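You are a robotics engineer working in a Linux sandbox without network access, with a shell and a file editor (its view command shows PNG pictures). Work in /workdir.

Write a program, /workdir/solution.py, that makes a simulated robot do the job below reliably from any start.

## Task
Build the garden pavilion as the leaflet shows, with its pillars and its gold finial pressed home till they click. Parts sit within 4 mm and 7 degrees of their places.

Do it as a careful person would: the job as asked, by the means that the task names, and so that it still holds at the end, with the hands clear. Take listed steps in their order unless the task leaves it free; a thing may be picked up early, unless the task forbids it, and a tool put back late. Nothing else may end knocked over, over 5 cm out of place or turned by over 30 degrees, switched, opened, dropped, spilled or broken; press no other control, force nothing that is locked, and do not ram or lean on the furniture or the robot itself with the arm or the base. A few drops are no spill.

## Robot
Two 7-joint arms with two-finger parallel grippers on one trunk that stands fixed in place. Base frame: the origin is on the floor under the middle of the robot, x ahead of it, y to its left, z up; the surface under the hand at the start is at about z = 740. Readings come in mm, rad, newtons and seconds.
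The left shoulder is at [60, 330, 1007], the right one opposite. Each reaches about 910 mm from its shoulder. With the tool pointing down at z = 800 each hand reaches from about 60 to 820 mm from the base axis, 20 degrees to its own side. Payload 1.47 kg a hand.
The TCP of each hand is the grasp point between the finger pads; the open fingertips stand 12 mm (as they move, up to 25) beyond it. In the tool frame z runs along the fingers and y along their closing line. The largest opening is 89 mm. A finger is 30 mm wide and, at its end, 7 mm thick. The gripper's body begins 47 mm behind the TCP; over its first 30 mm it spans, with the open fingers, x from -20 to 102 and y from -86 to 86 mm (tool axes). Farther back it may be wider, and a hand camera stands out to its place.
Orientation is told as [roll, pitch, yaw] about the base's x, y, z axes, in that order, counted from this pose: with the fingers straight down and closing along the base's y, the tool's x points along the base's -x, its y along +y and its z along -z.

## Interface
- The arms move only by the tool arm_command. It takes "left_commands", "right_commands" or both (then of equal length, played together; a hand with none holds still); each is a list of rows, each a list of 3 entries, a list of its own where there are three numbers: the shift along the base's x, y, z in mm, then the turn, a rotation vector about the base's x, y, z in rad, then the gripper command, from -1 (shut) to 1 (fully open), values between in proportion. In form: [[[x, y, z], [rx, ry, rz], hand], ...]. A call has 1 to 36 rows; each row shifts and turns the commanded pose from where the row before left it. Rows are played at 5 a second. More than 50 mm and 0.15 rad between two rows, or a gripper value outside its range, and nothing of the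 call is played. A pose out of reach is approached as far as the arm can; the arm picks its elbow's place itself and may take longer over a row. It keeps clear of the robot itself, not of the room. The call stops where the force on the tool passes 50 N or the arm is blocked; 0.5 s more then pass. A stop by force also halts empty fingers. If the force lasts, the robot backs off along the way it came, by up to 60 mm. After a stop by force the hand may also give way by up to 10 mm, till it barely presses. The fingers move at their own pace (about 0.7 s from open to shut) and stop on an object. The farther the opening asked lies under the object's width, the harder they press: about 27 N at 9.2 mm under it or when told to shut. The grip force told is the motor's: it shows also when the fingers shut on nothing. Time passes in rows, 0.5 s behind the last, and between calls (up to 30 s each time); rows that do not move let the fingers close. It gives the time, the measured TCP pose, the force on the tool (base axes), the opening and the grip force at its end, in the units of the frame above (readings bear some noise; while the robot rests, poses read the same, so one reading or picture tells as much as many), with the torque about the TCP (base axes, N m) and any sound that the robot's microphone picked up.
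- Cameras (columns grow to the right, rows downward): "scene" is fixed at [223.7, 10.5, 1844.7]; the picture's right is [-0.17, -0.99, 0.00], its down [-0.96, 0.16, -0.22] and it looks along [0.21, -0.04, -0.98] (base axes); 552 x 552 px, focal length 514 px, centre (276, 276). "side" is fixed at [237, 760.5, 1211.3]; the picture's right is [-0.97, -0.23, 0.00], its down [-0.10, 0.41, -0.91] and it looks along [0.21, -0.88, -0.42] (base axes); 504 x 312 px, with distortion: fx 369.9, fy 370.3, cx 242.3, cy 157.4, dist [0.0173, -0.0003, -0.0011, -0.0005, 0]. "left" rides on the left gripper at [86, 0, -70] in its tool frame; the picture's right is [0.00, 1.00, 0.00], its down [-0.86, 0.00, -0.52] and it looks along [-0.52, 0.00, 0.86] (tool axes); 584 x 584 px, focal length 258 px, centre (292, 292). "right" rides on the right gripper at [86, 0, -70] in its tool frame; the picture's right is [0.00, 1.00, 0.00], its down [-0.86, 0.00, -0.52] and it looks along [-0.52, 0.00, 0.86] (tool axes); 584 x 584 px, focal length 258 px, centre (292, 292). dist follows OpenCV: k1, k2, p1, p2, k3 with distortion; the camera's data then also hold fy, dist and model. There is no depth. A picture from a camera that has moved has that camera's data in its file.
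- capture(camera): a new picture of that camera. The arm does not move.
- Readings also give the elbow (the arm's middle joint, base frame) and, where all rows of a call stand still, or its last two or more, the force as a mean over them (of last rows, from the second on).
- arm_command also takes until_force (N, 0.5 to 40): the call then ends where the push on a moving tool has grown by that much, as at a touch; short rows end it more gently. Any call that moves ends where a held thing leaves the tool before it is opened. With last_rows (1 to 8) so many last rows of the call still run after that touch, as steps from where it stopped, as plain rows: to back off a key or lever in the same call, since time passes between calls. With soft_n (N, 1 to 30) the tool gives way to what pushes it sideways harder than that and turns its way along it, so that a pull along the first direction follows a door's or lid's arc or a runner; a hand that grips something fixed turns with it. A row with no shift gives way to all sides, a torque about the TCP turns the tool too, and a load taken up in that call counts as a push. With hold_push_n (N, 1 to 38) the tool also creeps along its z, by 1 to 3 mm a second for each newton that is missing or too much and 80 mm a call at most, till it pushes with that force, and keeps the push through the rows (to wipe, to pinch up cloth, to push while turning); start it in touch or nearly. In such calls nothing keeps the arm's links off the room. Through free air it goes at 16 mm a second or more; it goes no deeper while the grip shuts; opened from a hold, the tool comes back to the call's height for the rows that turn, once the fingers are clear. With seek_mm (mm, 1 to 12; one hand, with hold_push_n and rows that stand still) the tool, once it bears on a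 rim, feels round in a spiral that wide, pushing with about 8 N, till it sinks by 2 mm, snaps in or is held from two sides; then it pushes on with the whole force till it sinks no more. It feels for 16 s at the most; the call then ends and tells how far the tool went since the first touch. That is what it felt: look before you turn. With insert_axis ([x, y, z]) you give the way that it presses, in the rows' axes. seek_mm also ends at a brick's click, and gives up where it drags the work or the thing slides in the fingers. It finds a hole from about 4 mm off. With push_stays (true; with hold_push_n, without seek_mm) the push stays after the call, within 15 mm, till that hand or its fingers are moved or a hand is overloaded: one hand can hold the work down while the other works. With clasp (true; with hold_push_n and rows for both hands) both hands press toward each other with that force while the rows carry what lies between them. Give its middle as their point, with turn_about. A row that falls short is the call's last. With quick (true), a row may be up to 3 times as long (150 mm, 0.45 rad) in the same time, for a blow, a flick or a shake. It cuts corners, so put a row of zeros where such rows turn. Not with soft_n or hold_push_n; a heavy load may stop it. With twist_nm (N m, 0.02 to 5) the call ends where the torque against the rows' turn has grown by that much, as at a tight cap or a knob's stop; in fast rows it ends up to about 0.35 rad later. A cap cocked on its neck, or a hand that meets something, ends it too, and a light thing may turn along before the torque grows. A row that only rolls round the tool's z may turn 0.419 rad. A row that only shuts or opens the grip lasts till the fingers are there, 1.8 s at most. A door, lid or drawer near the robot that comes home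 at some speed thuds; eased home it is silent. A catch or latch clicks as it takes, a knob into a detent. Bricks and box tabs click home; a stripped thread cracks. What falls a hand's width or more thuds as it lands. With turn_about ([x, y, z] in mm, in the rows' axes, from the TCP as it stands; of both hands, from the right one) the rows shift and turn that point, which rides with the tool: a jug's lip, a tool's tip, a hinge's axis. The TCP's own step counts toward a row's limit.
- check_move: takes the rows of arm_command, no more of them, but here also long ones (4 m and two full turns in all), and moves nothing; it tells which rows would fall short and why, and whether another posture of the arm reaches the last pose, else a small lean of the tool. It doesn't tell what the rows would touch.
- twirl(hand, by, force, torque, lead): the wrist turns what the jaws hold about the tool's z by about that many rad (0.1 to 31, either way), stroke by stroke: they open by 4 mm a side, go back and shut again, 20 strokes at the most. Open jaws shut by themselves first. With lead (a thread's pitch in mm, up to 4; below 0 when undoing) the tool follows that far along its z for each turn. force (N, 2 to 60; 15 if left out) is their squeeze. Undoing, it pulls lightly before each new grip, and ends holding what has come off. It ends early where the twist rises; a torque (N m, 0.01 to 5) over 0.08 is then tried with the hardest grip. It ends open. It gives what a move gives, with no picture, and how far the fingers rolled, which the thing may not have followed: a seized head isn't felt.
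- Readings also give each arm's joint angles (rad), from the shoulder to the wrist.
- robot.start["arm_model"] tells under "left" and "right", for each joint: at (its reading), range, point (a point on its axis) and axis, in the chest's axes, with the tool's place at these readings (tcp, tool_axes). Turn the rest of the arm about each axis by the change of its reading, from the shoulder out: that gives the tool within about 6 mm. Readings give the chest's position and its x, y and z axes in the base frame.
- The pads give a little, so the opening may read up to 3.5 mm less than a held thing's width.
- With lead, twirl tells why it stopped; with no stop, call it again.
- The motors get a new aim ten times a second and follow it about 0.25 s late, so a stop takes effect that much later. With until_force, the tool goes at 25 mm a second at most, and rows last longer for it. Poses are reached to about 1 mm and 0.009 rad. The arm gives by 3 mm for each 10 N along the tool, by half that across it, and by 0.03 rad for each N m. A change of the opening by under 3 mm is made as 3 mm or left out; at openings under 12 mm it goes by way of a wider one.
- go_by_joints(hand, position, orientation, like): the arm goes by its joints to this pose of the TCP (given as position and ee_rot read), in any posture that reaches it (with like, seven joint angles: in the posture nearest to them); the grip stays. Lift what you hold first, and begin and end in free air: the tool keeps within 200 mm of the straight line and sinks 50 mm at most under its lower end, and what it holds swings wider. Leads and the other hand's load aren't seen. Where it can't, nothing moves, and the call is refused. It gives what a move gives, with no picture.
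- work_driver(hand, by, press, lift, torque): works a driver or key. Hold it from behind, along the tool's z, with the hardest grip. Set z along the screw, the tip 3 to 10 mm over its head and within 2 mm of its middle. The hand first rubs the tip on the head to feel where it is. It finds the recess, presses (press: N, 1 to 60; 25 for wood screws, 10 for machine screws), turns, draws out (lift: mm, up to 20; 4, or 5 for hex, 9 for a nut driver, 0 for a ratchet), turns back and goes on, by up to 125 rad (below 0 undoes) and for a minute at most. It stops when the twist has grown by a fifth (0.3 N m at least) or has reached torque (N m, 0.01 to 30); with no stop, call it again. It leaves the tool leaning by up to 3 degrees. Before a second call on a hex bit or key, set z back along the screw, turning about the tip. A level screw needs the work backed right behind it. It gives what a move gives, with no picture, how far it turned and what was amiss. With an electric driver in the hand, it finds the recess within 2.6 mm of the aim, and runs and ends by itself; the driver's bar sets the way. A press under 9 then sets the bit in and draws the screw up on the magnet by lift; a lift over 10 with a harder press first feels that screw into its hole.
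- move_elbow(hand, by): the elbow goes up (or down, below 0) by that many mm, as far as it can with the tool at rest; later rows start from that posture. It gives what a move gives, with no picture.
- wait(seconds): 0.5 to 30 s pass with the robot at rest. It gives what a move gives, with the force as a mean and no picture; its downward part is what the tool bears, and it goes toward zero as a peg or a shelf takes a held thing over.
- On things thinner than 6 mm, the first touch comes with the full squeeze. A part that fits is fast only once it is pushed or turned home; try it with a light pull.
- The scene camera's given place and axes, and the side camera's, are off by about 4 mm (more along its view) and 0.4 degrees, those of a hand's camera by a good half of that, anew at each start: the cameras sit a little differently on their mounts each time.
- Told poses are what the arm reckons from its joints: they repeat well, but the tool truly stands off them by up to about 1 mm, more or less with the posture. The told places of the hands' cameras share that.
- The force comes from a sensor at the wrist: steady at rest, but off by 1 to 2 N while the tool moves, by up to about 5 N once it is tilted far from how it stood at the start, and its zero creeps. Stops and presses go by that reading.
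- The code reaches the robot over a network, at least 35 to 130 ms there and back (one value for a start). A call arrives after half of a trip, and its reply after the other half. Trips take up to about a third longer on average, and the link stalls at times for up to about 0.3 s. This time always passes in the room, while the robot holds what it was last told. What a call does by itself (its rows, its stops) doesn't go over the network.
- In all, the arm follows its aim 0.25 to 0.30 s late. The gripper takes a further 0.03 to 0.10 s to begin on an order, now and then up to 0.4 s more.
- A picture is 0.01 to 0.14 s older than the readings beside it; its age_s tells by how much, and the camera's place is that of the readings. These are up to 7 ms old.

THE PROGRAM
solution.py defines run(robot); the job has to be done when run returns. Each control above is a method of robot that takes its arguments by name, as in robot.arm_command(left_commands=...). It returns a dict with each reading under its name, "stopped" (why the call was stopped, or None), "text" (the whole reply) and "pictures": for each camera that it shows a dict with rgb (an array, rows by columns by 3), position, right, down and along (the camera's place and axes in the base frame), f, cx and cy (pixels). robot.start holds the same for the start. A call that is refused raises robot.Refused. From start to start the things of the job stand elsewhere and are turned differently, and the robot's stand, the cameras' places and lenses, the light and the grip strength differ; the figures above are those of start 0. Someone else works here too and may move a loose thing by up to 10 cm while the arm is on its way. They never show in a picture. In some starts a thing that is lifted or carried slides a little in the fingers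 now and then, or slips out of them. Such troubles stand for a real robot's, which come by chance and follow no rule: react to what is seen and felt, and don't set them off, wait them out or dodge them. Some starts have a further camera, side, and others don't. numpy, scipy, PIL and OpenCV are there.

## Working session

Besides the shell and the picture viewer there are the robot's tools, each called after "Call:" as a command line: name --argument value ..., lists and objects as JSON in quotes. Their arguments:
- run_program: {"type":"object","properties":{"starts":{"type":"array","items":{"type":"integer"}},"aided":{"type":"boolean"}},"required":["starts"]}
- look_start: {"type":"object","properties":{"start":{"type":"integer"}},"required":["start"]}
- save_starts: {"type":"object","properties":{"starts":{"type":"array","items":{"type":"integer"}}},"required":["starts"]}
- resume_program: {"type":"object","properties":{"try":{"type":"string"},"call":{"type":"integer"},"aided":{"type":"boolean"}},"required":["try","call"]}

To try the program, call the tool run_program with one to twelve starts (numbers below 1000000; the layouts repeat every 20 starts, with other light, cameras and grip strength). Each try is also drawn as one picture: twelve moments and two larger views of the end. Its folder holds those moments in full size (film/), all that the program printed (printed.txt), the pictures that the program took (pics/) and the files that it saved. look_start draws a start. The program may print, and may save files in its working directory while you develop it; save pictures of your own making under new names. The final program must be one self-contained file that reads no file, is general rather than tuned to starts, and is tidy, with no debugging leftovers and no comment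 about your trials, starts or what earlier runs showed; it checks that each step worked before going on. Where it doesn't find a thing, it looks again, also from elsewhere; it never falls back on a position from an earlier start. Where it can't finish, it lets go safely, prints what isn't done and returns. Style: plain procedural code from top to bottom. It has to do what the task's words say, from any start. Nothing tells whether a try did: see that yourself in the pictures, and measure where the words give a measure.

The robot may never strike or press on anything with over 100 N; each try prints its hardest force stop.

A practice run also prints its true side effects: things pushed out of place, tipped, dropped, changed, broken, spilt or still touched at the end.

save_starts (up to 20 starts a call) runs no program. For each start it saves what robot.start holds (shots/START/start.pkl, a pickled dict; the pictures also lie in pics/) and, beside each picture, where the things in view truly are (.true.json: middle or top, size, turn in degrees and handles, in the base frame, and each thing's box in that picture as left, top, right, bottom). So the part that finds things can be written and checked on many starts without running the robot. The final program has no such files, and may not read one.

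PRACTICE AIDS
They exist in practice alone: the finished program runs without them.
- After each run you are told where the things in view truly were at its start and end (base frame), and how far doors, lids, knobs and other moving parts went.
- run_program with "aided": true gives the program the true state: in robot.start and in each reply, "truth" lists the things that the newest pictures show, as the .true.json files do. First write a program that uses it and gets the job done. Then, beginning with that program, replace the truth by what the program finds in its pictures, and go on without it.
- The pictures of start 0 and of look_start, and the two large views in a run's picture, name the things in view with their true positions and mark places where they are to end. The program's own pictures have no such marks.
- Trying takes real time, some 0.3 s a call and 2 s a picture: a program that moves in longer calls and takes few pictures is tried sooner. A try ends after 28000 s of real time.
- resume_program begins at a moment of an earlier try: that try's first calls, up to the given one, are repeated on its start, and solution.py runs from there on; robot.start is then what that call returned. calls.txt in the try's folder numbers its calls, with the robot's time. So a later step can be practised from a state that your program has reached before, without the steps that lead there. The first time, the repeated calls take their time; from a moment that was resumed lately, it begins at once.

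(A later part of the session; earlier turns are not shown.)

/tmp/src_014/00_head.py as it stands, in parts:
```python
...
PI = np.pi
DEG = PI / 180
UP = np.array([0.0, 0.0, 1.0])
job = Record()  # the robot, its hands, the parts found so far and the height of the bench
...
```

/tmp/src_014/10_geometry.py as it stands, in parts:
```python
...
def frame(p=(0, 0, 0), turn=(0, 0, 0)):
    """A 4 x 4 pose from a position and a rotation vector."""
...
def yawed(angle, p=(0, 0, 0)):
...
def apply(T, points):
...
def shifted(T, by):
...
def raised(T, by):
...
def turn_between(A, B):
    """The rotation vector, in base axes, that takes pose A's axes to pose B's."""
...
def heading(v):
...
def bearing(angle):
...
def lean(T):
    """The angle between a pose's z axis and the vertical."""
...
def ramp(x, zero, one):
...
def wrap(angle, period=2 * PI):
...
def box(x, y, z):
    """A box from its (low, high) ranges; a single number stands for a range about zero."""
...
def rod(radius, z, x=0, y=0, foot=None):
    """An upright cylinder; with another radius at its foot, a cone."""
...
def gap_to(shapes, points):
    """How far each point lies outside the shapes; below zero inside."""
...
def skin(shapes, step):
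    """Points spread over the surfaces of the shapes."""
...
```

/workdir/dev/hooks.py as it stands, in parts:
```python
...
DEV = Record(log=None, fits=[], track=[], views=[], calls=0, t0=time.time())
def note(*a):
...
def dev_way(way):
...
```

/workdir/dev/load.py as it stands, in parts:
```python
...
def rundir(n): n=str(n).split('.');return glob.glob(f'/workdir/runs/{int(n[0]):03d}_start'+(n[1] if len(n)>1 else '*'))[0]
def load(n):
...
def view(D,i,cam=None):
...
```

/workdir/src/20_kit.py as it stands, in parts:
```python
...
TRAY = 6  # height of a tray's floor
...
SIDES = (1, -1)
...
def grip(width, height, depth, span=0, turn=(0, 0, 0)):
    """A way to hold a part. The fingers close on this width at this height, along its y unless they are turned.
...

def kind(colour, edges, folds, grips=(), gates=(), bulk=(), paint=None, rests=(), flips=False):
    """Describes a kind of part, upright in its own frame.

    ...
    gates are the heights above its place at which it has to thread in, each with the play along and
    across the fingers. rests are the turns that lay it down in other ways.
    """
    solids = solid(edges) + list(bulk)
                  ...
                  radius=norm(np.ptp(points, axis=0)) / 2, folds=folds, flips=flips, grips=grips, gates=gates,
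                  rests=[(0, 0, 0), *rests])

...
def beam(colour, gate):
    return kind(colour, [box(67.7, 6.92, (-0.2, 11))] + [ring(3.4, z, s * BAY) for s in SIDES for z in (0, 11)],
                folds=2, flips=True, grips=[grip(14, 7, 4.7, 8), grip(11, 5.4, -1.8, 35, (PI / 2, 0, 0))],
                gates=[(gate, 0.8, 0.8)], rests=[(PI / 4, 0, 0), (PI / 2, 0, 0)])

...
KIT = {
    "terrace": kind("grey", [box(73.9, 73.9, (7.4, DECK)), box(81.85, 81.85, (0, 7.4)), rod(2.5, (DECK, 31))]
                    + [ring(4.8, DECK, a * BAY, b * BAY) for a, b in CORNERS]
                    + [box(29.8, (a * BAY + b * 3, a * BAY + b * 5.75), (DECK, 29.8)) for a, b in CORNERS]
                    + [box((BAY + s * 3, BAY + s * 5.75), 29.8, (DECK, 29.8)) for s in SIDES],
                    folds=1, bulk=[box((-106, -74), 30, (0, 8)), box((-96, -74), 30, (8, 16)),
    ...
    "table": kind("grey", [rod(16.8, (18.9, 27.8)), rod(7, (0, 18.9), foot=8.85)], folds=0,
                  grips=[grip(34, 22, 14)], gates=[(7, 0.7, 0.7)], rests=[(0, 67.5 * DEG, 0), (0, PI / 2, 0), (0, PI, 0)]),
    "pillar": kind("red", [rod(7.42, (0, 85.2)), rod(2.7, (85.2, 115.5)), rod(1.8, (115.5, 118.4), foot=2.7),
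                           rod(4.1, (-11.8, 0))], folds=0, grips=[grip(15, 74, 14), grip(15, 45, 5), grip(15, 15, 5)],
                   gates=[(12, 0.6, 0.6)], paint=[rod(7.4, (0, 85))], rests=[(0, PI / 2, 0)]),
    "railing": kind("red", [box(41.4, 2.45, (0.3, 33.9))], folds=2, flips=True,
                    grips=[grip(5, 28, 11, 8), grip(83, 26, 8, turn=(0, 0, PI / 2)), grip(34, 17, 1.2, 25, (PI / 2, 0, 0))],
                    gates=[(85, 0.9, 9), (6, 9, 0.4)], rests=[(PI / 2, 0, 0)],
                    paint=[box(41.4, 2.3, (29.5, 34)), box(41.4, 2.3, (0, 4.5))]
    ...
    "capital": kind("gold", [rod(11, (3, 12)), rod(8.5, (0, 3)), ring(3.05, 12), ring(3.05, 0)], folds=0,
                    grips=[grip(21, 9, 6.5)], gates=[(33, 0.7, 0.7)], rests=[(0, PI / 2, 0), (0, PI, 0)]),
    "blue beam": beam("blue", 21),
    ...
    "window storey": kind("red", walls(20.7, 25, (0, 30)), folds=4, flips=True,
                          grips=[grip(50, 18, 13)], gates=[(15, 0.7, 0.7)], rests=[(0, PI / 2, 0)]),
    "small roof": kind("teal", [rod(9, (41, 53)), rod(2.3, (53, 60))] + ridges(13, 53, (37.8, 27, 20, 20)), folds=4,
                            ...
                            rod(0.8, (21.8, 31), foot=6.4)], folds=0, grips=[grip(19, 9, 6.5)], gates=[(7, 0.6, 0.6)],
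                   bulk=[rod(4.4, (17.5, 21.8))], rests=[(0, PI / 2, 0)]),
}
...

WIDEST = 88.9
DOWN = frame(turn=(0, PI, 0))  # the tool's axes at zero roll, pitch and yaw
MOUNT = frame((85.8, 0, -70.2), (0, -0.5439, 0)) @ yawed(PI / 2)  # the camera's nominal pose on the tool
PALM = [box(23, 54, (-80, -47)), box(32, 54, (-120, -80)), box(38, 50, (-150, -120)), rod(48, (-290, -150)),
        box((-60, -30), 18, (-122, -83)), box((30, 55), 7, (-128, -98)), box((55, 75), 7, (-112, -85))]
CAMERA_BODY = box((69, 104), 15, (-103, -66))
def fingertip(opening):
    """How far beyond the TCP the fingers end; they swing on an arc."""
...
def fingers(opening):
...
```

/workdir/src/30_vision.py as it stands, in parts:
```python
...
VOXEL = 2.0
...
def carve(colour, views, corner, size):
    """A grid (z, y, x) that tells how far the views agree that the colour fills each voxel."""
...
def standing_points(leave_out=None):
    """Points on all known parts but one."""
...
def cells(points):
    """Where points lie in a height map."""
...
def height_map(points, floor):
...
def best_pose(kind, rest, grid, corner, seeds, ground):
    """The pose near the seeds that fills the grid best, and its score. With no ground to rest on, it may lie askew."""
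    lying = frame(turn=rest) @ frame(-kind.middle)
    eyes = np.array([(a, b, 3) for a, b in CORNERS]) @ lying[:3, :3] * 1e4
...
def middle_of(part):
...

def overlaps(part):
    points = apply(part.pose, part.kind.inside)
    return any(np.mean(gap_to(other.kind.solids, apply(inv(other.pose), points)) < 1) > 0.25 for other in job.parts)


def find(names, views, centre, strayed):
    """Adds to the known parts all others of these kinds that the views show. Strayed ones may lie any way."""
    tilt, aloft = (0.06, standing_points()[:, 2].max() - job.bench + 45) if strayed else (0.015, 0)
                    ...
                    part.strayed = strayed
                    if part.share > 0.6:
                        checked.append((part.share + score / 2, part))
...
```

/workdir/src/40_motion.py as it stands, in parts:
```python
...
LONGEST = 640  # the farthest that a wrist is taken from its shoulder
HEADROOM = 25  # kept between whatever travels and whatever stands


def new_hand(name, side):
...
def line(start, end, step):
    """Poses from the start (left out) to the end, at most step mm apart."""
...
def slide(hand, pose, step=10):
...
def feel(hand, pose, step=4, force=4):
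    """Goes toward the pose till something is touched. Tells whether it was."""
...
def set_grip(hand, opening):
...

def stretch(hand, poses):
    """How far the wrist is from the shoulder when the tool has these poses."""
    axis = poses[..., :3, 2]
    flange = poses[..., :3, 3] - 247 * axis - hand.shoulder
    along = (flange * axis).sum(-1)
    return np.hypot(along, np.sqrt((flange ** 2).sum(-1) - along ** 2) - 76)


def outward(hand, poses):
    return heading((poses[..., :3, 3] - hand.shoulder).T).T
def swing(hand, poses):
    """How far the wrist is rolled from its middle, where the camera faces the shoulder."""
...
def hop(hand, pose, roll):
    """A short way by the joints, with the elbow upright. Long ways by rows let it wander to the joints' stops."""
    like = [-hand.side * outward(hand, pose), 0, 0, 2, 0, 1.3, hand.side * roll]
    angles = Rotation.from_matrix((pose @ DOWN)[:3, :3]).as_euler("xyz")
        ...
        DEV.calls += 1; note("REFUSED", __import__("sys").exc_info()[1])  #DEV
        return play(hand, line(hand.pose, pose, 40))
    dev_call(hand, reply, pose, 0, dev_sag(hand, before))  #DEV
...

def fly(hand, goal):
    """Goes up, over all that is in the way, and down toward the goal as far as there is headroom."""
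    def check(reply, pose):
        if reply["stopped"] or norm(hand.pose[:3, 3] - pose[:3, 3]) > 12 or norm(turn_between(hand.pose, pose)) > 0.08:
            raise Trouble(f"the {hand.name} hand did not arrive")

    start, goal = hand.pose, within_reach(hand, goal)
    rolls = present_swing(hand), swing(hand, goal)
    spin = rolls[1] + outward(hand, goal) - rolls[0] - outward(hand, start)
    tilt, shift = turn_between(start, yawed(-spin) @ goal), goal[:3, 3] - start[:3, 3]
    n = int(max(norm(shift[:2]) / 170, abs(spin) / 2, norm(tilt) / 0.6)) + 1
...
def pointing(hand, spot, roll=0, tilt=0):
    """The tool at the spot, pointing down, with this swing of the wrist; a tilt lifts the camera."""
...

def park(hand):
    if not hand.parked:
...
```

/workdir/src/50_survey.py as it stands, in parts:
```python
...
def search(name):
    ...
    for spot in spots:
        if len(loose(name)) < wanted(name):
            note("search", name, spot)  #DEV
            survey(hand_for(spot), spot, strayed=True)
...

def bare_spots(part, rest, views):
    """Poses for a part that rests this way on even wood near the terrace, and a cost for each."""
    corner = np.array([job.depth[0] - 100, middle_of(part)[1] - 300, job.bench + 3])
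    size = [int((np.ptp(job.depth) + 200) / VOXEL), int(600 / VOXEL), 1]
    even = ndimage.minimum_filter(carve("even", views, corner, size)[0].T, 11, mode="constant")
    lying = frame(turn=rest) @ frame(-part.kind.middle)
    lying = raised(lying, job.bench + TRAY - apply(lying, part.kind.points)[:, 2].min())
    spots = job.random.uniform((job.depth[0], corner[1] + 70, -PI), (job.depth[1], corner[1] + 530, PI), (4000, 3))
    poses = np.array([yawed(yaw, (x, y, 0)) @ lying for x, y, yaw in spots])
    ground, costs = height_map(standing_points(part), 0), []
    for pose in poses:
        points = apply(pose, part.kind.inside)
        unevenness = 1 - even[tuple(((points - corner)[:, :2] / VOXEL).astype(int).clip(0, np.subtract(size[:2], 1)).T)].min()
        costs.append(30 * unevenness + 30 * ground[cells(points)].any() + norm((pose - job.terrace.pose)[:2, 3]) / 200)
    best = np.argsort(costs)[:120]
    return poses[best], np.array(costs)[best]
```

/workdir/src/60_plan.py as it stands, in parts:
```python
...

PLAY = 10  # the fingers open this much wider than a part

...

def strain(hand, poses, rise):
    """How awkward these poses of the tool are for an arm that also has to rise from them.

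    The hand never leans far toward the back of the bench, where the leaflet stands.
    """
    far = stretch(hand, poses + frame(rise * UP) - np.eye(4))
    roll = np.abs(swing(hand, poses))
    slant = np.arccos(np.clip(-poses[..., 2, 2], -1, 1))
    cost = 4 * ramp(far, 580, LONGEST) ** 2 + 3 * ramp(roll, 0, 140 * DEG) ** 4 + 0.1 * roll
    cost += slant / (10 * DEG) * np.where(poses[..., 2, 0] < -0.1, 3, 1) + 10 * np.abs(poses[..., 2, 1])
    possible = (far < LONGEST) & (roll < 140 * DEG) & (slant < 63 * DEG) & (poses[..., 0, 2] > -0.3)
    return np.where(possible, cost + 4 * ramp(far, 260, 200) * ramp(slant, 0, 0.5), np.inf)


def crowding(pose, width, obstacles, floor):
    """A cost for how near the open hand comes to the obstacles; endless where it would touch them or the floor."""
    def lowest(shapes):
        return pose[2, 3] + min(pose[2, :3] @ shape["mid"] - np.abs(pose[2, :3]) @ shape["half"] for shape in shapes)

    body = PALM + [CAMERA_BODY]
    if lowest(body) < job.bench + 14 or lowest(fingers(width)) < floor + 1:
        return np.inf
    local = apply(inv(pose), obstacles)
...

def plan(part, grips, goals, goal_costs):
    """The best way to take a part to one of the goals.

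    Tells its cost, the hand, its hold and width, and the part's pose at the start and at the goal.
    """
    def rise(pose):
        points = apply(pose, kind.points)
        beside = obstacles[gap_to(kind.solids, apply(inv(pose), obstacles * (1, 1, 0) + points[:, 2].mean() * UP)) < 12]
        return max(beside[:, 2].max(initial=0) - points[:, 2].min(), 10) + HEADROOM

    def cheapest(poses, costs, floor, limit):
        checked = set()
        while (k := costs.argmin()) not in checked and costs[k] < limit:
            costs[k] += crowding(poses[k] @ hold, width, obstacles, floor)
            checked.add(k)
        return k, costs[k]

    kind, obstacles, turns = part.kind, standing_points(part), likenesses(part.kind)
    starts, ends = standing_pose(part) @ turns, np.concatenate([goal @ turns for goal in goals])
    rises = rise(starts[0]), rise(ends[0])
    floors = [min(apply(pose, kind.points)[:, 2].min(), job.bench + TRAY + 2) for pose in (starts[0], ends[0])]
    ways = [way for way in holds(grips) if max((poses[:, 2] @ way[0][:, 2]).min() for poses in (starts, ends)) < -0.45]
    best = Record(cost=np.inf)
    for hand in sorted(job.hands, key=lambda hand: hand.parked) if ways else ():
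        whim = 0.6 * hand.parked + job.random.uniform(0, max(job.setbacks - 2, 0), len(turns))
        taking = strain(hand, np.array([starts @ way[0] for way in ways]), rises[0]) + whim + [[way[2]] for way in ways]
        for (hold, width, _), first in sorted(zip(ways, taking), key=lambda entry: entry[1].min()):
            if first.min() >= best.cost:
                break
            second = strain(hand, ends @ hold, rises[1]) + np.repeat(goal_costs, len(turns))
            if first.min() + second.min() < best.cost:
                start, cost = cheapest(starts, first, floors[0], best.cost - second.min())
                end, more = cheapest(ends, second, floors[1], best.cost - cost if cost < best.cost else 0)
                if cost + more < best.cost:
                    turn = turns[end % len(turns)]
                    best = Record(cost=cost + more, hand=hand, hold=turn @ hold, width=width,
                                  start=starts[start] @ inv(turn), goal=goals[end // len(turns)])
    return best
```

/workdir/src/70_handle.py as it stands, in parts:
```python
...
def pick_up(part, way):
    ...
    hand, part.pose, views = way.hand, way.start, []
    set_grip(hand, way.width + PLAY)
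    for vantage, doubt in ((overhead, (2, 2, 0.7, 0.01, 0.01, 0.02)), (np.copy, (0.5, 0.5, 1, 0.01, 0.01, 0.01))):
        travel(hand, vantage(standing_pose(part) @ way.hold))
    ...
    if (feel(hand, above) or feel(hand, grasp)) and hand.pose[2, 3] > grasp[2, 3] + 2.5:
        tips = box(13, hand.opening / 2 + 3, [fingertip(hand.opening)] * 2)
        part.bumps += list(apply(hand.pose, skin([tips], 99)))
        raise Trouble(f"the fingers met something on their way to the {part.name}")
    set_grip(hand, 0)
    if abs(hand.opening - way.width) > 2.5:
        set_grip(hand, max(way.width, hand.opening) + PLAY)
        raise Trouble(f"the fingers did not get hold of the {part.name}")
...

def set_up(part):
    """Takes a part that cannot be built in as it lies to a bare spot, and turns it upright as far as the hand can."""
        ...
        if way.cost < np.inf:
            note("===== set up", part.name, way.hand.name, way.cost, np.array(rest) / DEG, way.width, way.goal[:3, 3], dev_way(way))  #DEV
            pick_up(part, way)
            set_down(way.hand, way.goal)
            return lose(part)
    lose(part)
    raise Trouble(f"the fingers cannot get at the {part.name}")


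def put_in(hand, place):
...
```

```bash
cd /workdir && cat > /tmp/t.py <<'E'
from dev.load import *
import re
O=pickle.load(open('runs/018_start35/reach.pkl','rb'))
h=Record(shoulder=np.array([60,330,1007.]))
R=[]
for x,y,r,t,b,txt in O:
    if b[0,2]<-0.3: continue
    g=raised(b,-45); fl=g[:3,3]-247*g[:3,2]
    R.append((norm((fl-h.shoulder)[:2]),fl[0],'row' in txt[8:],x,y,r,t,txt[txt.find(':',30)+2:][:60]))
for q in sorted(R):
    if q[2] or q[0]<200 or q[1]<150: print(round(q[0]),round(q[1]),*q[2:7],q[7][:50] if q[2] else '')
E
python3 -c "exec(open('/tmp/t.py').read())"
```

```text
28 88 True 300 300 0 60 joint 2, 4 at its end (1 is at the shoulder); shor
67 127 True 300 300 0 45 joint 2, 4 at its end (1 is at the shoulder); shor
69 119 True 300 480 0 60 joint 4 at its end (1 is at the shoulder); short b
108 152 True 300 480 0 45 joint 4 at its end (1 is at the shoulder); short b
118 177 True 300 300 0 30 joint 2, 4 at its end (1 is at the shoulder); shor
119 146 True 300 100 0 60 the arm would meet the robot's body; short by 157.
127 187 True 400 300 0 60 the arm would meet the robot's body; short by 144.
158 204 True 400 480 0 60 the arm would meet the robot's body; short by 75.0
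158 174 True 300 100 0 45 the arm would meet the robot's body; short by 86.0
160 195 True 300 480 0 30 joint 4 at its end (1 is at the shoulder); short b
167 226 True 400 300 0 45 the arm would meet the robot's body; short by 72.0
171 162 True 300 300 45 45 the arm would meet the robot's body; short by 49.0
171 193 True 300 300 -45 45 the arm would meet the robot's body; short by 42.0
173 185 True 300 300 -135 -36 the arm would meet the robot's body; short by 35.0
173 211 True 300 300 135 -36 the arm would meet the robot's body; short by 54.0
176 131 True 300 300 45 60 joint 7 at its end (1 is at the shoulder); short b
176 169 True 300 300 -45 60 the arm would meet the robot's body; short by 8.0 
177 202 True 300 300 45 30 the arm would meet the robot's body; short by 23.0
178 224 True 300 300 -45 30 the arm would meet the robot's body; short by 80.0
197 223 True 400 100 0 60 the arm would meet the robot's body; short by 61.0
197 240 True 400 480 0 45 the arm would meet the robot's body; short by 32.0
201 92 False 300 480 -45 60 
202 130 False 300 480 -45 45 
209 211 True 300 100 0 30 joint 4 at its end (1 is at the shoulder); short b
218 277 True 400 300 0 30 joint 4 at its end (1 is at the shoulder); short b
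236 86 False 300 100 45 60 
243 125 False 300 100 45 45 
357 93 False 300 -80 45 60 
373 131 False 300 -80 45 45 
491 193 True 300 -80 90 30 the arm would meet the other arm; short by 56.0 mm
506 149 True 300 -80 90 45 the arm would meet the other arm; short by 140.0 m
521 115 True 300 -80 90 60 the arm would meet the other arm; short by 0.0 mm 
560 266 True 400 -80 90 45 the arm would meet the other arm; short by 30.0 mm
574 235 True 400 -80 90 60 the arm would meet the other arm; short by 62.0 mm
644 246 True 300 -80 135 60 the arm would meet the other arm; short by 77.0 mm
650 575 True 520 100 135 45 the arm is stretched; short by 40.0 mm and 0.0 rad
668 384 True 400 -80 135 45 the arm is stretched; short by 73.0 mm and 0.0 rad
682 588 True 520 100 135 60 the arm is stretched; short by 125.0 mm and 0.0 ra
692 703 True 640 480 -135 30 the arm is stretched; short by 98.0 mm and 0.0 rad
700 380 True 400 -80 135 60 the arm is stretched; short by 154.0 mm and 0.017 
709 527 True 520 -80 135 30 the arm is stretched; short by 123.0 mm and 0.017 
717 689 True 640 100 135 30 the arm is stretched; short by 1.0 mm and 0.07 rad
726 528 True 520 -80 -45 -36 the arm is stretched; short by 1.0 mm and 0.122 ra
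734 698 True 640 100 -45 -36 the arm is stretched; short by 2.0 mm and 0.157 ra
750 530 True 520 -80 135 45 the arm is stretched; short by 1.0 mm and 0.279 ra
758 709 True 640 100 135 45 the arm is stretched; short by 1.0 mm and 0.332 ra
782 532 True 520 -80 135 60 the arm is stretched; short by 1.0 mm and 0.541 ra
```

```bash
cd /workdir && cp -r src src_v17 && cat > /tmp/e.py <<'E'
from dev.ed import *
# kit
sub('20','paint=None, rests=(), flips=False):','paint=None, rests=(), slack=0, flips=False):')
sub('20','''across the fingers. rests are the turns that lay it down in other ways.
''','''across the fingers. rests are the turns about its x, in degrees, that lay it down in other ways;
    let go within the slack of a rest, it settles there.
''')
sub('20','rests=[(0, 0, 0), *rests])','rests=np.array([0, *rests]) * DEG, slack=slack * DEG)')
sub('20','''folds=2, flips=True, grips=[grip(14, 7, 4.7, 8), grip(11, 5.4, -1.8, 35, (PI / 2, 0, 0))],
                gates=[(gate, 0.8, 0.8)], rests=[(PI / 4, 0, 0), (PI / 2, 0, 0)])''','''folds=2, flips=True, gates=[(gate, 0.8, 0.8)], rests=[90], slack=45,
                grips=[grip(14, 7, 4.7, 8), grip(14, 7, 4.7, 62), grip(11, 5.4, -1.8, 35, (PI / 2, 0, 0))])''')
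sub('20','rests=[(0, 67.5 * DEG, 0), (0, PI / 2, 0), (0, PI, 0)])','rests=[67.5, 90, 180], slack=15)')
sub('20','paint=[rod(7.4, (0, 85))], rests=[(0, PI / 2, 0)])','paint=[rod(7.4, (0, 85))], rests=[90])')
sub('20','(6, 9, 0.4)], rests=[(PI / 2, 0, 0)],','(6, 9, 0.4)], rests=[90],')
sub('20','rests=[(0, PI / 2, 0), (0, PI, 0)])','rests=[90, 180], slack=22.5)')
sub('20','gates=[(15, 0.7, 0.7)], rests=[(0, PI / 2, 0)])','gates=[(15, 0.7, 0.7)], rests=[90], slack=30)')
sub('20','(17.5, 21.8))], rests=[(0, PI / 2, 0)])','(17.5, 21.8))], rests=[90], slack=22.5)')
sub('20','''WIDEST = 88.9
''','''WIDEST = 88.9
''')
# vision
sub('30','lying = frame(turn=rest) @ frame(-kind.middle)','lying = frame(turn=(rest, 0, 0)) @ frame(-kind.middle)')
fn('30','overlaps','''
def overlaps(part):
    """Whether a part would be sunk in the bench or in a known part."""
    points = apply(part.pose, part.kind.inside)
    sunk = [gap_to(other.kind.solids, apply(inv(other.pose), points)) < 1 for other in job.parts]
    return np.mean(sunk + [points[:, 2] < job.bench - 1], axis=1).max() > 0.25
''')
sub('30','if part.share > 0.6:','if part.share > 0.6 and not overlaps(part):')
# motion
sub('40','''HEADROOM = 25  # kept between whatever travels and whatever stands
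''','''HEADROOM = 25  # kept between whatever travels and whatever stands
SLANTED = 28 * DEG  # a tool that leans more than this is not moved by the joints, since its wrist might flip over
''')
sub('40','''def outward(hand, poses):''','''def slant(poses):
    return np.arccos(np.clip(-poses[..., 2, 2], -1, 1))


def outward(hand, poses):''')
sub('40','''    like = [-hand.side''','''    if max(slant(hand.pose), slant(pose)) > SLANTED:
        return slide(hand, pose, 40)
    like = [-hand.side''')
sub('40','return play(hand, line(hand.pose, pose, 40))','return slide(hand, pose, 40)')
sub('40','def fly(hand, goal):','def cross(hand, goal):')
sub('40','''def park(hand):''','''def fly(hand, goal):
    """Crosses to the goal; a slanted tool makes all but short ways upright."""
    if norm(turn_between(hand.pose, goal)) > 0.3 or norm((goal - hand.pose)[:2, 3]) > 150:
        for pose in (hand.pose, goal):
            if slant(pose) > SLANTED:
                cross(hand, pointing(hand, pose[:3, 3], swing(hand, pose)))
    cross(hand, goal)


def park(hand):''')
# survey
sub('50','''        if len(loose(name)) < wanted(name):
            note("search"''','''        if sum(part.share > 0.72 or not part.strayed for part in loose(name)) < wanted(name):
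            note("search"''')
fn('50','bare_spots','''
def bare_spots(part, rest, views):
    """Poses from which a part settles in this rest on even wood near the terrace, and a cost for each.

    Its top is to point away from the terrace, where the hand has room to take it again.
    """
    corner = np.array([job.depth[0] - 100, middle_of(part)[1] - 300, job.bench + 3])
    size = [int((np.ptp(job.depth) + 200) / VOXEL), int(600 / VOXEL), 1]
    even = ndimage.minimum_filter(carve("even", views, corner, size)[0].T, 11, mode="constant")
    ground, poses, costs = height_map(standing_points(part), 0), [], []
    spots = job.random.uniform((job.depth[0], corner[1] + 100, -PI), (job.depth[1], corner[1] + 500, PI), (2000, 3))
    for (x, y, yaw), slack in product(spots, (0, part.kind.slack)):
        pose = yawed(yaw, (x, y, 0)) @ frame(turn=(rest + slack, 0, 0)) @ frame(-part.kind.middle)
        poses.append(raised(pose, job.bench + TRAY - apply(pose, part.kind.points)[:, 2].min()))
        points, away = apply(pose, part.kind.inside), (pose - job.terrace.pose)[:2, 3]
        unevenness = 1 - even[tuple(((points - corner)[:, :2] / VOXEL).astype(int).T)].min()
        costs.append(30 * (unevenness + ground[cells(points)].any()) + norm(away) / 200
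                     + 3 * bool(rest) * (1 - pose[1, 2] * np.sign(away[1])))
    best = np.argsort(costs)[:200]
    return np.array(poses)[best], np.array(costs)[best]
''')
# plan
sub('60','PLAY = 10  # the fingers open this much wider than a part','PLAY = 10  # the fingers open this much wider than a part, where there is room')
fn('60','strain','''
def strain(hand, poses, rise):
    """How awkward these poses of the tool are for an arm that also has to rise from them.

    The hand never leans far toward the back of the bench, where the leaflet stands, or toward a shoulder close by.
    """
    far, roll, tilt = stretch(hand, poses + frame(rise * UP) - np.eye(4)), np.abs(swing(hand, poses)), slant(poses)
    near = np.min([norm((flange(poses) - each.shoulder)[..., :2], axis=-1) for each in job.hands], axis=0)
    cost = 4 * ramp(far, 580, LONGEST) ** 2 + 3 * ramp(roll, 0, 140 * DEG) ** 4 + 0.1 * roll
    cost += tilt / (10 * DEG) * np.where(poses[..., 2, 0] < -0.1, 3, 1) + 10 * np.abs(poses[..., 2, 1])
    possible = (far < LONGEST) & (roll < 140 * DEG) & (tilt < np.where(near > 240, 63, 17) * DEG)
    return np.where(possible & (poses[..., 0, 2] > -0.3), cost, np.inf)


def grounding(poses, width, floor):
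    """A cost for these poses of the tool: endless where the hand would touch the floor, else nothing."""
    def lowest(shapes):
        mids, halves = (np.array([shape[key] for shape in shapes]).T for key in ("mid", "half"))
        return poses[:, 2, 3] + (poses[:, 2, :3] @ mids - np.abs(poses[:, 2, :3]) @ halves).min(1)

    return np.where((lowest(PALM + [CAMERA_BODY]) > job.bench + 14) & (lowest(fingers(width)) > floor + 1), 0, np.inf)
''')
sub('40','''def stretch(hand, poses):
    """How far the wrist is from the shoulder when the tool has these poses."""
    axis = poses[..., :3, 2]
    flange = poses[..., :3, 3] - 247 * axis - hand.shoulder
    along = (flange * axis).sum(-1)
    return np.hypot(along, np.sqrt((flange ** 2).sum(-1) - along ** 2) - 76)
''','''def flange(poses):
    return poses[..., :3, 3] - 247 * poses[..., :3, 2]


def stretch(hand, poses):
    """How far the wrist is from the shoulder when the tool has these poses."""
    arm = flange(poses) - hand.shoulder
    along = (arm * poses[..., :3, 2]).sum(-1)
    return np.hypot(along, np.sqrt((arm ** 2).sum(-1) - along ** 2) - 76)
''')
fn('60','crowding','''
def crowding(pose, width, obstacles, plays):
    """A cost for how near the open hand comes to the obstacles, and the first of the plays at which it clears them."""
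    local = apply(inv(pose), obstacles)
    local = local[(local[:, 2] < 40) & (np.abs(local[:, :2]).max(1) < 120)]
    for play in plays:
        gap = gap_to(fingers(min(width + play, WIDEST)) + PALM + [CAMERA_BODY], local).min(initial=99)
        if gap > 0.15 * play:
            return PLAY - play + 4 * ramp(gap, 10, 2) ** 2, play
    return np.inf, 0
''')
fn('60','plan','''
def plan(part, grips, goals, goal_costs):
    """The best way to take a part to one of the goals.

    Tells its cost, the hand, its hold, width and play, and the part's pose at the start and at the goal.
    """
    def rise(pose):
        points = apply(pose, kind.points)
        beside = obstacles[gap_to(kind.solids, apply(inv(pose), obstacles * (1, 1, 0) + points[:, 2].mean() * UP)) < 12]
        return max(beside[:, 2].max(initial=0) - points[:, 2].min(), 10) + HEADROOM

    def cheapest(poses, costs, floor, plays, limit):
        costs, chosen = costs + grounding(poses @ hold, width, floor), {}
        while (k := costs.argmin()) not in chosen and costs[k] < limit:
            more, chosen[k] = crowding(poses[k] @ hold, width, obstacles, plays)
            costs[k] += more
        return k, costs[k], chosen.get(k)

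    kind, obstacles, turns = part.kind, np.vstack([standing_points(part), *part.bumps]), likenesses(part.kind)
    starts, ends = standing_pose(part) @ turns, np.concatenate([goal @ turns for goal in goals])
    rises = rise(starts[0]), rise(ends[0])
    floors = [min(apply(pose, kind.points)[:, 2].min(), job.bench + TRAY + 2) for pose in (starts[0], ends[0])]
    ways = [way for way in holds(grips) if max((poses[:, 2] @ way[0][:, 2]).min() for poses in (starts, ends)) < -0.45]
    best = Record(cost=np.inf)
    for hand in sorted(job.hands, key=lambda hand: hand.parked) if ways else ():
        whim = 0.6 * hand.parked + job.random.uniform(0, max(job.setbacks - 2, 0), len(turns))
        taking = strain(hand, np.array([starts @ way[0] for way in ways]), rises[0]) + whim + [[way[2]] for way in ways]
        for (hold, width, _), first in sorted(zip(ways, taking), key=lambda entry: entry[1].min()):
            if first.min() >= best.cost:
                break
            start, cost, play = cheapest(starts, first, floors[0], (PLAY, 6, 3), best.cost)
            if cost < best.cost:
                second = strain(hand, ends @ hold, rises[1]) + np.repeat(goal_costs, len(turns))
                end, more, _ = cheapest(ends, second, floors[1], (PLAY,), best.cost - cost)
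                if cost + more < best.cost:
                    turn = turns[end % len(turns)]
                    best = Record(cost=cost + more, hand=hand, hold=turn @ hold, width=width, play=play,
                                  start=starts[start] @ inv(turn), goal=goals[end // len(turns)])
    return best
''')
sub('70','set_grip(hand, way.width + PLAY)\n    for vantage','set_grip(hand, way.width + way.play)\n    for vantage')
sub('70','''        tips = box(13, hand.opening / 2 + 3, [fingertip(hand.opening)] * 2)
        part.bumps += list(apply(hand.pose, skin([tips], 99)))
''','''        tips = [(x, s * (hand.opening / 2 + 6.5), fingertip(hand.opening)) for x in (-12, 0, 12) for s in SIDES]
        part.bumps += [apply(raised(hand.pose, -by), tips) for by in np.arange(0, (hand.pose - grasp)[2, 3] + 4, 4)]
''')
sub('70','set_grip(hand, max(way.width, hand.opening) + PLAY)','set_grip(hand, max(way.width, hand.opening) + way.play)')
sub('70','np.array(rest) / DEG, way.width','rest / DEG, lean(way.goal) / DEG, way.width, way.play')
E
python3 -c "exec(open('/tmp/e.py').read())"; tail -c 300 src/50*; cat > dev/t_setup.py <<'E'
# t_setup.py RUN.START:STATE:CALL:name ... : plan a set-up from saved state, the found part taken from fits at CALL
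from dev.load import *
import time
def restore(run,call):
    vars(job).update(pickle.load(open(f'{rundir(run)}/state/{call}.pkl','rb')))
    for p in job.parts: p.kind=KIT[p.name]
    old = job.places; job.places = leaflet()
    for a, b in zip(job.places, old): a.part, a.clicked, a.presses = b.part, b.clicked, b.presses
if __name__=='__main__':
  for a in sys.argv[1:]:
    run,st,c,name=a.split(':');D=load(run);restore(run,st);c=int(c)
    V=[view(D,i) for i,v in enumerate(D['views']) if v['call']<=c][-4:]
    name=[n for n in KIT if n.startswith(name)][0]
    t=time.time();n=len(job.parts);find([name],V,np.mean([v.camera[:3,3] for v in V],0),True);part=max(job.parts[n:],key=lambda p:p.share)
    print('find',round(time.time()-t),part.pose[:3,2]);t=time.time()
    for pl in next_places()[:1]:
        w=plan(part,part.kind.grips[:1],[goal_of(pl)],[0]);print(' direct',round(w.cost,1),w.cost<99 and (w.play,dev_way(w)),round(time.time()-t))
    for rest in part.kind.rests:
        t=time.time();w=plan(part,part.kind.grips,*bare_spots(part,rest,V))
        print(' rest',round(rest/DEG),round(w.cost,1),round(time.time()-t),'s',w.cost<999 and (w.hand.name,w.width,w.play,w.goal[:3,3],w.goal[:3,2],dev_way(w),w.hold[:3,3]))
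        if w.cost<999: break
E
python3 -m dev.t_setup 17.35:567:585:green 16.27:969:978:fin 16.27:1005:1014:fin 16.27:1040:1048:fin 16.27:1073:1081:fin 16.27:1108:1117:fin; ls runs/016_start23/state runs/016_start26/state runs/016_start21/state | tr '\n' ' '
```

```text
er)[:, :2] / VOXEL).astype(int).T)].min()
        costs.append(30 * (unevenness + ground[cells(points)].any()) + norm(away) / 200
                     + 3 * bool(rest) * (1 - pose[1, 2] * np.sign(away[1])))
    best = np.argsort(costs)[:200]
    return np.array(poses)[best], np.array(costs)[best]


[0] found green beam 0.988 [487.98 143.78 745.12] 0 NOTE
find 2 [0.   0.01 1.  ]
 direct inf False 4
 rest 0 7.9 2 s ('right', 14, 10, array([530.93, 102.26, 746.65]), array([0., 0., 1.]), '', array([-64.8 ,   0.  ,  27.89]))
[0] found finial 0.923 [ 482.95 -268.77  757.88] 107 NOTE
find 4 [-0.17 -0.94 -0.29]
 direct 29.0 (10, array([ 61.,   7., -45.,  -0.])) 0
 rest 0 26.6 1 s ('right', 19, 10, array([ 555.6 , -302.37,  748.45]), array([-0.14, -0.36,  0.92]), array([ 61.,   7., -23.,  -0.]), array([ 0.  , 23.02, 18.16]))
[0] found finial 0.827 [ 599.85 -291.87  754.44] 89 NOTE
find 2 [-0.98 -0.19  0.02]
 direct 20.8 (10, array([ 59.,   0., -30.,  -0.])) 0
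 rest 0 18.0 1 s ('right', 19, 10, array([ 524.15, -300.31,  748.45]), array([-0.37,  0.08,  0.92]), array([59.,  0., -7., -0.]), array([ 0.  , 18.32, 23.94]))
[0] found finial 0.79 [ 533.49 -313.83  754.04] 85 NOTE
find 4 [-0.79  0.6   0.09]
 direct 21.7 (10, array([ 54.,   4., -30.,  -0.])) 1
 rest 0 18.3 2 s ('right', 19, 10, array([ 569.58, -302.29,  748.45]), array([ 0.38, -0.06,  0.92]), array([-2., -4., 60.,  0.]), array([ 0.  , 19.89, 17.27]))
[0] found finial 0.868 [ 637.63 -316.95  753.74] 87 NOTE
find 5 [-0.97  0.22  0.04]
 direct 21.3 (10, array([ 57.,   0., -30.,  -0.])) 0
 rest 0 18.9 1 s ('right', 19, 10, array([ 431.99, -235.06,  748.45]), array([-0.38, -0.04,  0.92]), array([57.,  0., -7., -0.]), array([ 0.  , 18.32, 23.94]))
[0] found finial 0.851 [ 468.17 -255.4   753.8 ] 85 NOTE
find 6 [-0.99 -0.13  0.08]
 direct 23.3 (10, array([-25.,   5.,  60.,   0.])) 0
 rest 0 19.6 2 s ('left', 19, 10, array([ 544.66, -300.83,  748.45]), array([ 0.32, -0.21,  0.92]), array([ -3., -10.,  60.,   0.]), array([ 0.  , 19.89, 17.27]))
runs/016_start21/state: 110.pkl 152.pkl 184.pkl 214.pkl 248.pkl 265.pkl 274.pkl 311.pkl 432.pkl 473.pkl 489.pkl 498.pkl 519.pkl 527.pkl 543.pkl 551.pkl 577.pkl 586.pkl 597.pkl 605.pkl 62.pkl 637.pkl 646.pkl 662.pkl 68.pkl 77.pkl  runs/016_start23/state: 104.pkl 114.pkl 135.pkl 145.pkl 169.pkl 179.pkl 197.pkl 207.pkl 230.pkl 240.pkl 259.pkl 61.pkl 76.pkl 85.pkl  runs/016_start26/state: 111.pkl 120.pkl 135.pkl 144.pkl 156.pkl 165.pkl 207.pkl 223.pkl 255.pkl 271.pkl 294.pkl 310.pkl 329.pkl 345.pkl 369.pkl 62.pkl 77.pkl 86.pkl 
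```

```bash
cd /workdir && cat > /tmp/e.py <<'E'
from dev.ed import *
sub('70','''def set_up(part):''','''def drag(part):
    """Draws a part a little toward the open, with the shut fingertips on its top."""
    def room(way):
        gaps = [gap_to(part.kind.solids, apply(inv(shifted(part.pose, u * way)), obstacles)).min() for u in (0.3, 1)]
        return min(*gaps, 15) + job.random.uniform(0, 3)

    obstacles, top = standing_points(part), middle_of(part)
    top[2] = apply(part.pose, part.kind.points)[:, 2].max()
    hand = hand_for(top)
    pose = pointing(hand, top + fingertip(0) * UP, wrap(heading(part.pose[:, 0]) - heading(top - hand.shoulder), PI))
    if top[2] < job.bench + 42:
        travel(hand, pose)
        set_grip(hand, 0)
        if feel(hand, raised(pose, -8), 2, 3) and hand.pose[2, 3] < pose[2, 3] + 2:
            note("NOTE drag", hand.pose[2, 3] - pose[2, 3], hand.force)  #DEV
            feel(hand, shifted(hand.pose, max((30 * bearing(a) for a in np.arange(16) * PI / 8), key=room)), 2, 6)
        withdraw(hand)


def set_up(part):''')
sub('70','''            return lose(part)
    lose(part)
''','''            return lose(part)
    if part.strayed:
        drag(part)
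    lose(part)
''')
E
python3 -c "exec(open('/tmp/e.py').read())"; python3 dev/resume.py 17.35 567; cat >> dev/x_resume.py <<'E'
_plan = plan; DEV.n = 0
def plan(part, grips, goals, costs):
    if job.setbacks < 3 and DEV.calls < 610: return Record(cost=np.inf)
    return _plan(part, grips, goals, costs)
_add = add_part
def add_part():
    if next_places()[0].name != 'green beam': job.setbacks = 99; return
    _add()
E
python3 build.py dev dev/x_resume.py
```

```text
/workdir/runs/017_start35
1636 lines
```

Call:
resume_program --try "017_start35" --call 567

```text
start 35: the program ran to its end; ended at 1070 s after 137 calls; force stops 0; side effects: none; picture: runs/019_start35/film.png
truly, at the start (base frame, mm): stone terrace middle [563.0, -78.0, 755.0], turned -70.0 degrees; tiny round table middle [397.0, 100.0, 760.0], turned -90.0 degrees; gold capital middle [545.0, 387.0, 746.0], turned -118.0 degrees; gold capital middle [397.0, 258.0, 752.0], turned -90.0 degrees; gold capital middle [397.0, 206.0, 752.0], turned -90.0 degrees; gold capital middle [397.0, 154.0, 752.0], turned -90.0 degrees; lattice railing middle [515.0, 319.0, 763.0], turned 0.0 degrees; lattice railing middle [515.0, 281.0, 763.0], turned 0.0 degrees; lattice railing middle [515.0, 243.0, 763.0], turned 0.0 degrees; blue beam middle [515.0, 205.0, 751.0], turned 0.0 degrees; blue beam middle [515.0, 129.0, 751.0], turned 0.0 degrees; green beam middle [515.0, 167.0, 751.0], turned 0.0 degrees; green beam middle [515.0, 91.0, 751.0], turned 0.0 degrees; large roof middle [575.0, -415.0, 778.0], turned -94.0 degrees; window storey middle [393.0, -453.0, 761.0], turned -103.0 degrees; small roof middle [441.0, -286.0, 776.0], turned -94.0 degrees
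truly, at the end (base frame, mm): stone terrace middle [563.0, -78.0, 755.0], turned -70.0 degrees; tiny round table middle [575.0, -74.0, 778.0], turned -96.0 degrees; gold capital middle [639.0, -104.0, 855.0], turned -171.0 degrees; gold capital middle [510.0, -44.0, 855.0], turned -137.0 degrees; gold capital middle [545.0, -138.0, 855.0], turned -135.0 degrees; gold capital middle [604.0, -9.0, 855.0], turned -120.0 degrees; lattice railing middle [592.0, -120.0, 781.0], turned 21.0 degrees; lattice railing middle [621.0, -57.0, 781.0], turned -70.0 degrees; lattice railing middle [557.0, -27.0, 781.0], turned 20.0 degrees; blue beam middle [557.0, -27.0, 866.0], turned 20.0 degrees; blue beam middle [591.0, -121.0, 866.0], turned 20.0 degrees; green beam middle [622.0, -57.0, 877.0], turned 110.0 degrees; green beam middle [527.0, -91.0, 877.0], turned -70.0 degrees; large roof middle [575.0, -415.0, 778.0], turned -94.0 degrees; window storey middle [393.0, -453.0, 761.0], turned -103.0 degrees; small roof middle [441.0, -286.0, 776.0], turned -94.0 degrees
Setback: the fingers cannot get at the green beam
Not done: 1 x large roof not built in; 1 x window storey not built in; 1 x small roof not built in; 1 x finial not built in
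```

```bash
cd /workdir && ./sm 19.35 | cut -c1-500; grep -B3 -A3 "NOTE drag" runs/019_start35/log.txt | sed -E 's/ +/ /g; s/ j \[[^]]*\]//' | cut -c1-200
```

```text
[577] search green beam [516.61 91.26 750.38] | [585] found green beam 0.984 [488.22 143.85 745.07] 0 NOTE | [603] NOTE drag 1.317 [0. 0.6 0.2] | [605] TROUBLE the fingers cannot get at the green beam | [618] search green beam [488.23 143.88 750.47] | [632] found green beam 0.955 [485.1 139.89 745.8] 0 NOTE | 
[632] green beam left 13.11  | h0.4 | 
[658] green beam right 1.665  | h0.4 | [704] real 717.58 cpu 24.977 | 
[601] . l 0 sag -4 side 5 t 910.5 [487.8 143.8 806. ] err [-0.5 -0.1 0.1] [-2. -2. -1.] F [0.1 0.4 0. ] w 23.9 
[602] . l 2 t 911.8 [488.9 144.4 805.8] err [ 1.1 0.6 -0.2] [-0. 0. -1.] F [-0.2 0.5 0.3] w 0.0 
[603] . l 18 {'until_force': 3} t 915.4 [488.5 144. 781.4] err [0.2 0.1 9.3] [-0. 0. 1.] F [0. 0.6 0.2] w 0.0 stopped in row 15 (left hand): the force on the tool changed by as much as was asked; the 
[603] NOTE drag 1.317 [0. 0.6 0.2]
[604] . l 17 {'until_force': 6} t 919.5 [467.1 123.3 781.3] err [-0.2 0.5 -0.1] [0. 0. 0.] F [0. 0.7 0. ] w 0.0 
[605] . l 4 t 920.9 [467.6 123.2 805.3] err [ 0.5 -0.1 0.3] [0. 0. 0.] F [-0.1 0.8 -0.1] w 0.0 
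[605] TROUBLE the fingers cannot get at the green beam
```

```bash
cd /workdir && cat > /tmp/e.py <<'E'
from dev.ed import *
sub('70','''            note("NOTE drag", hand.pose[2, 3] - pose[2, 3], hand.force)  #DEV
            feel(hand, shifted(hand.pose, max((30 * bearing(a) for a in np.arange(16) * PI / 8), key=room)), 2, 6)
''','''            start, way = raised(hand.pose, -1.3), max((30 * bearing(k * PI / 8) for k in range(16)), key=room)
            play(hand, [start] + line(start, shifted(start, way), 2), until_force=10)
            note("NOTE drag", way, hand.pose[:3, 3] - pose[:3, 3], hand.force)  #DEV
''')
E
python3 -c "exec(open('/tmp/e.py').read())"; sed -i "s/^DEV.P = .*/DEV.P = {'table': .6, 'pillar': .4, 'railing': .4, 'capital': .4, 'blue beam': .4, 'green beam': .4, 'large roof': .3, 'small roof': .3}/" dev/x_drop.py; python3 build.py dev dev/x_drop.py
```

```text
1632 lines
```

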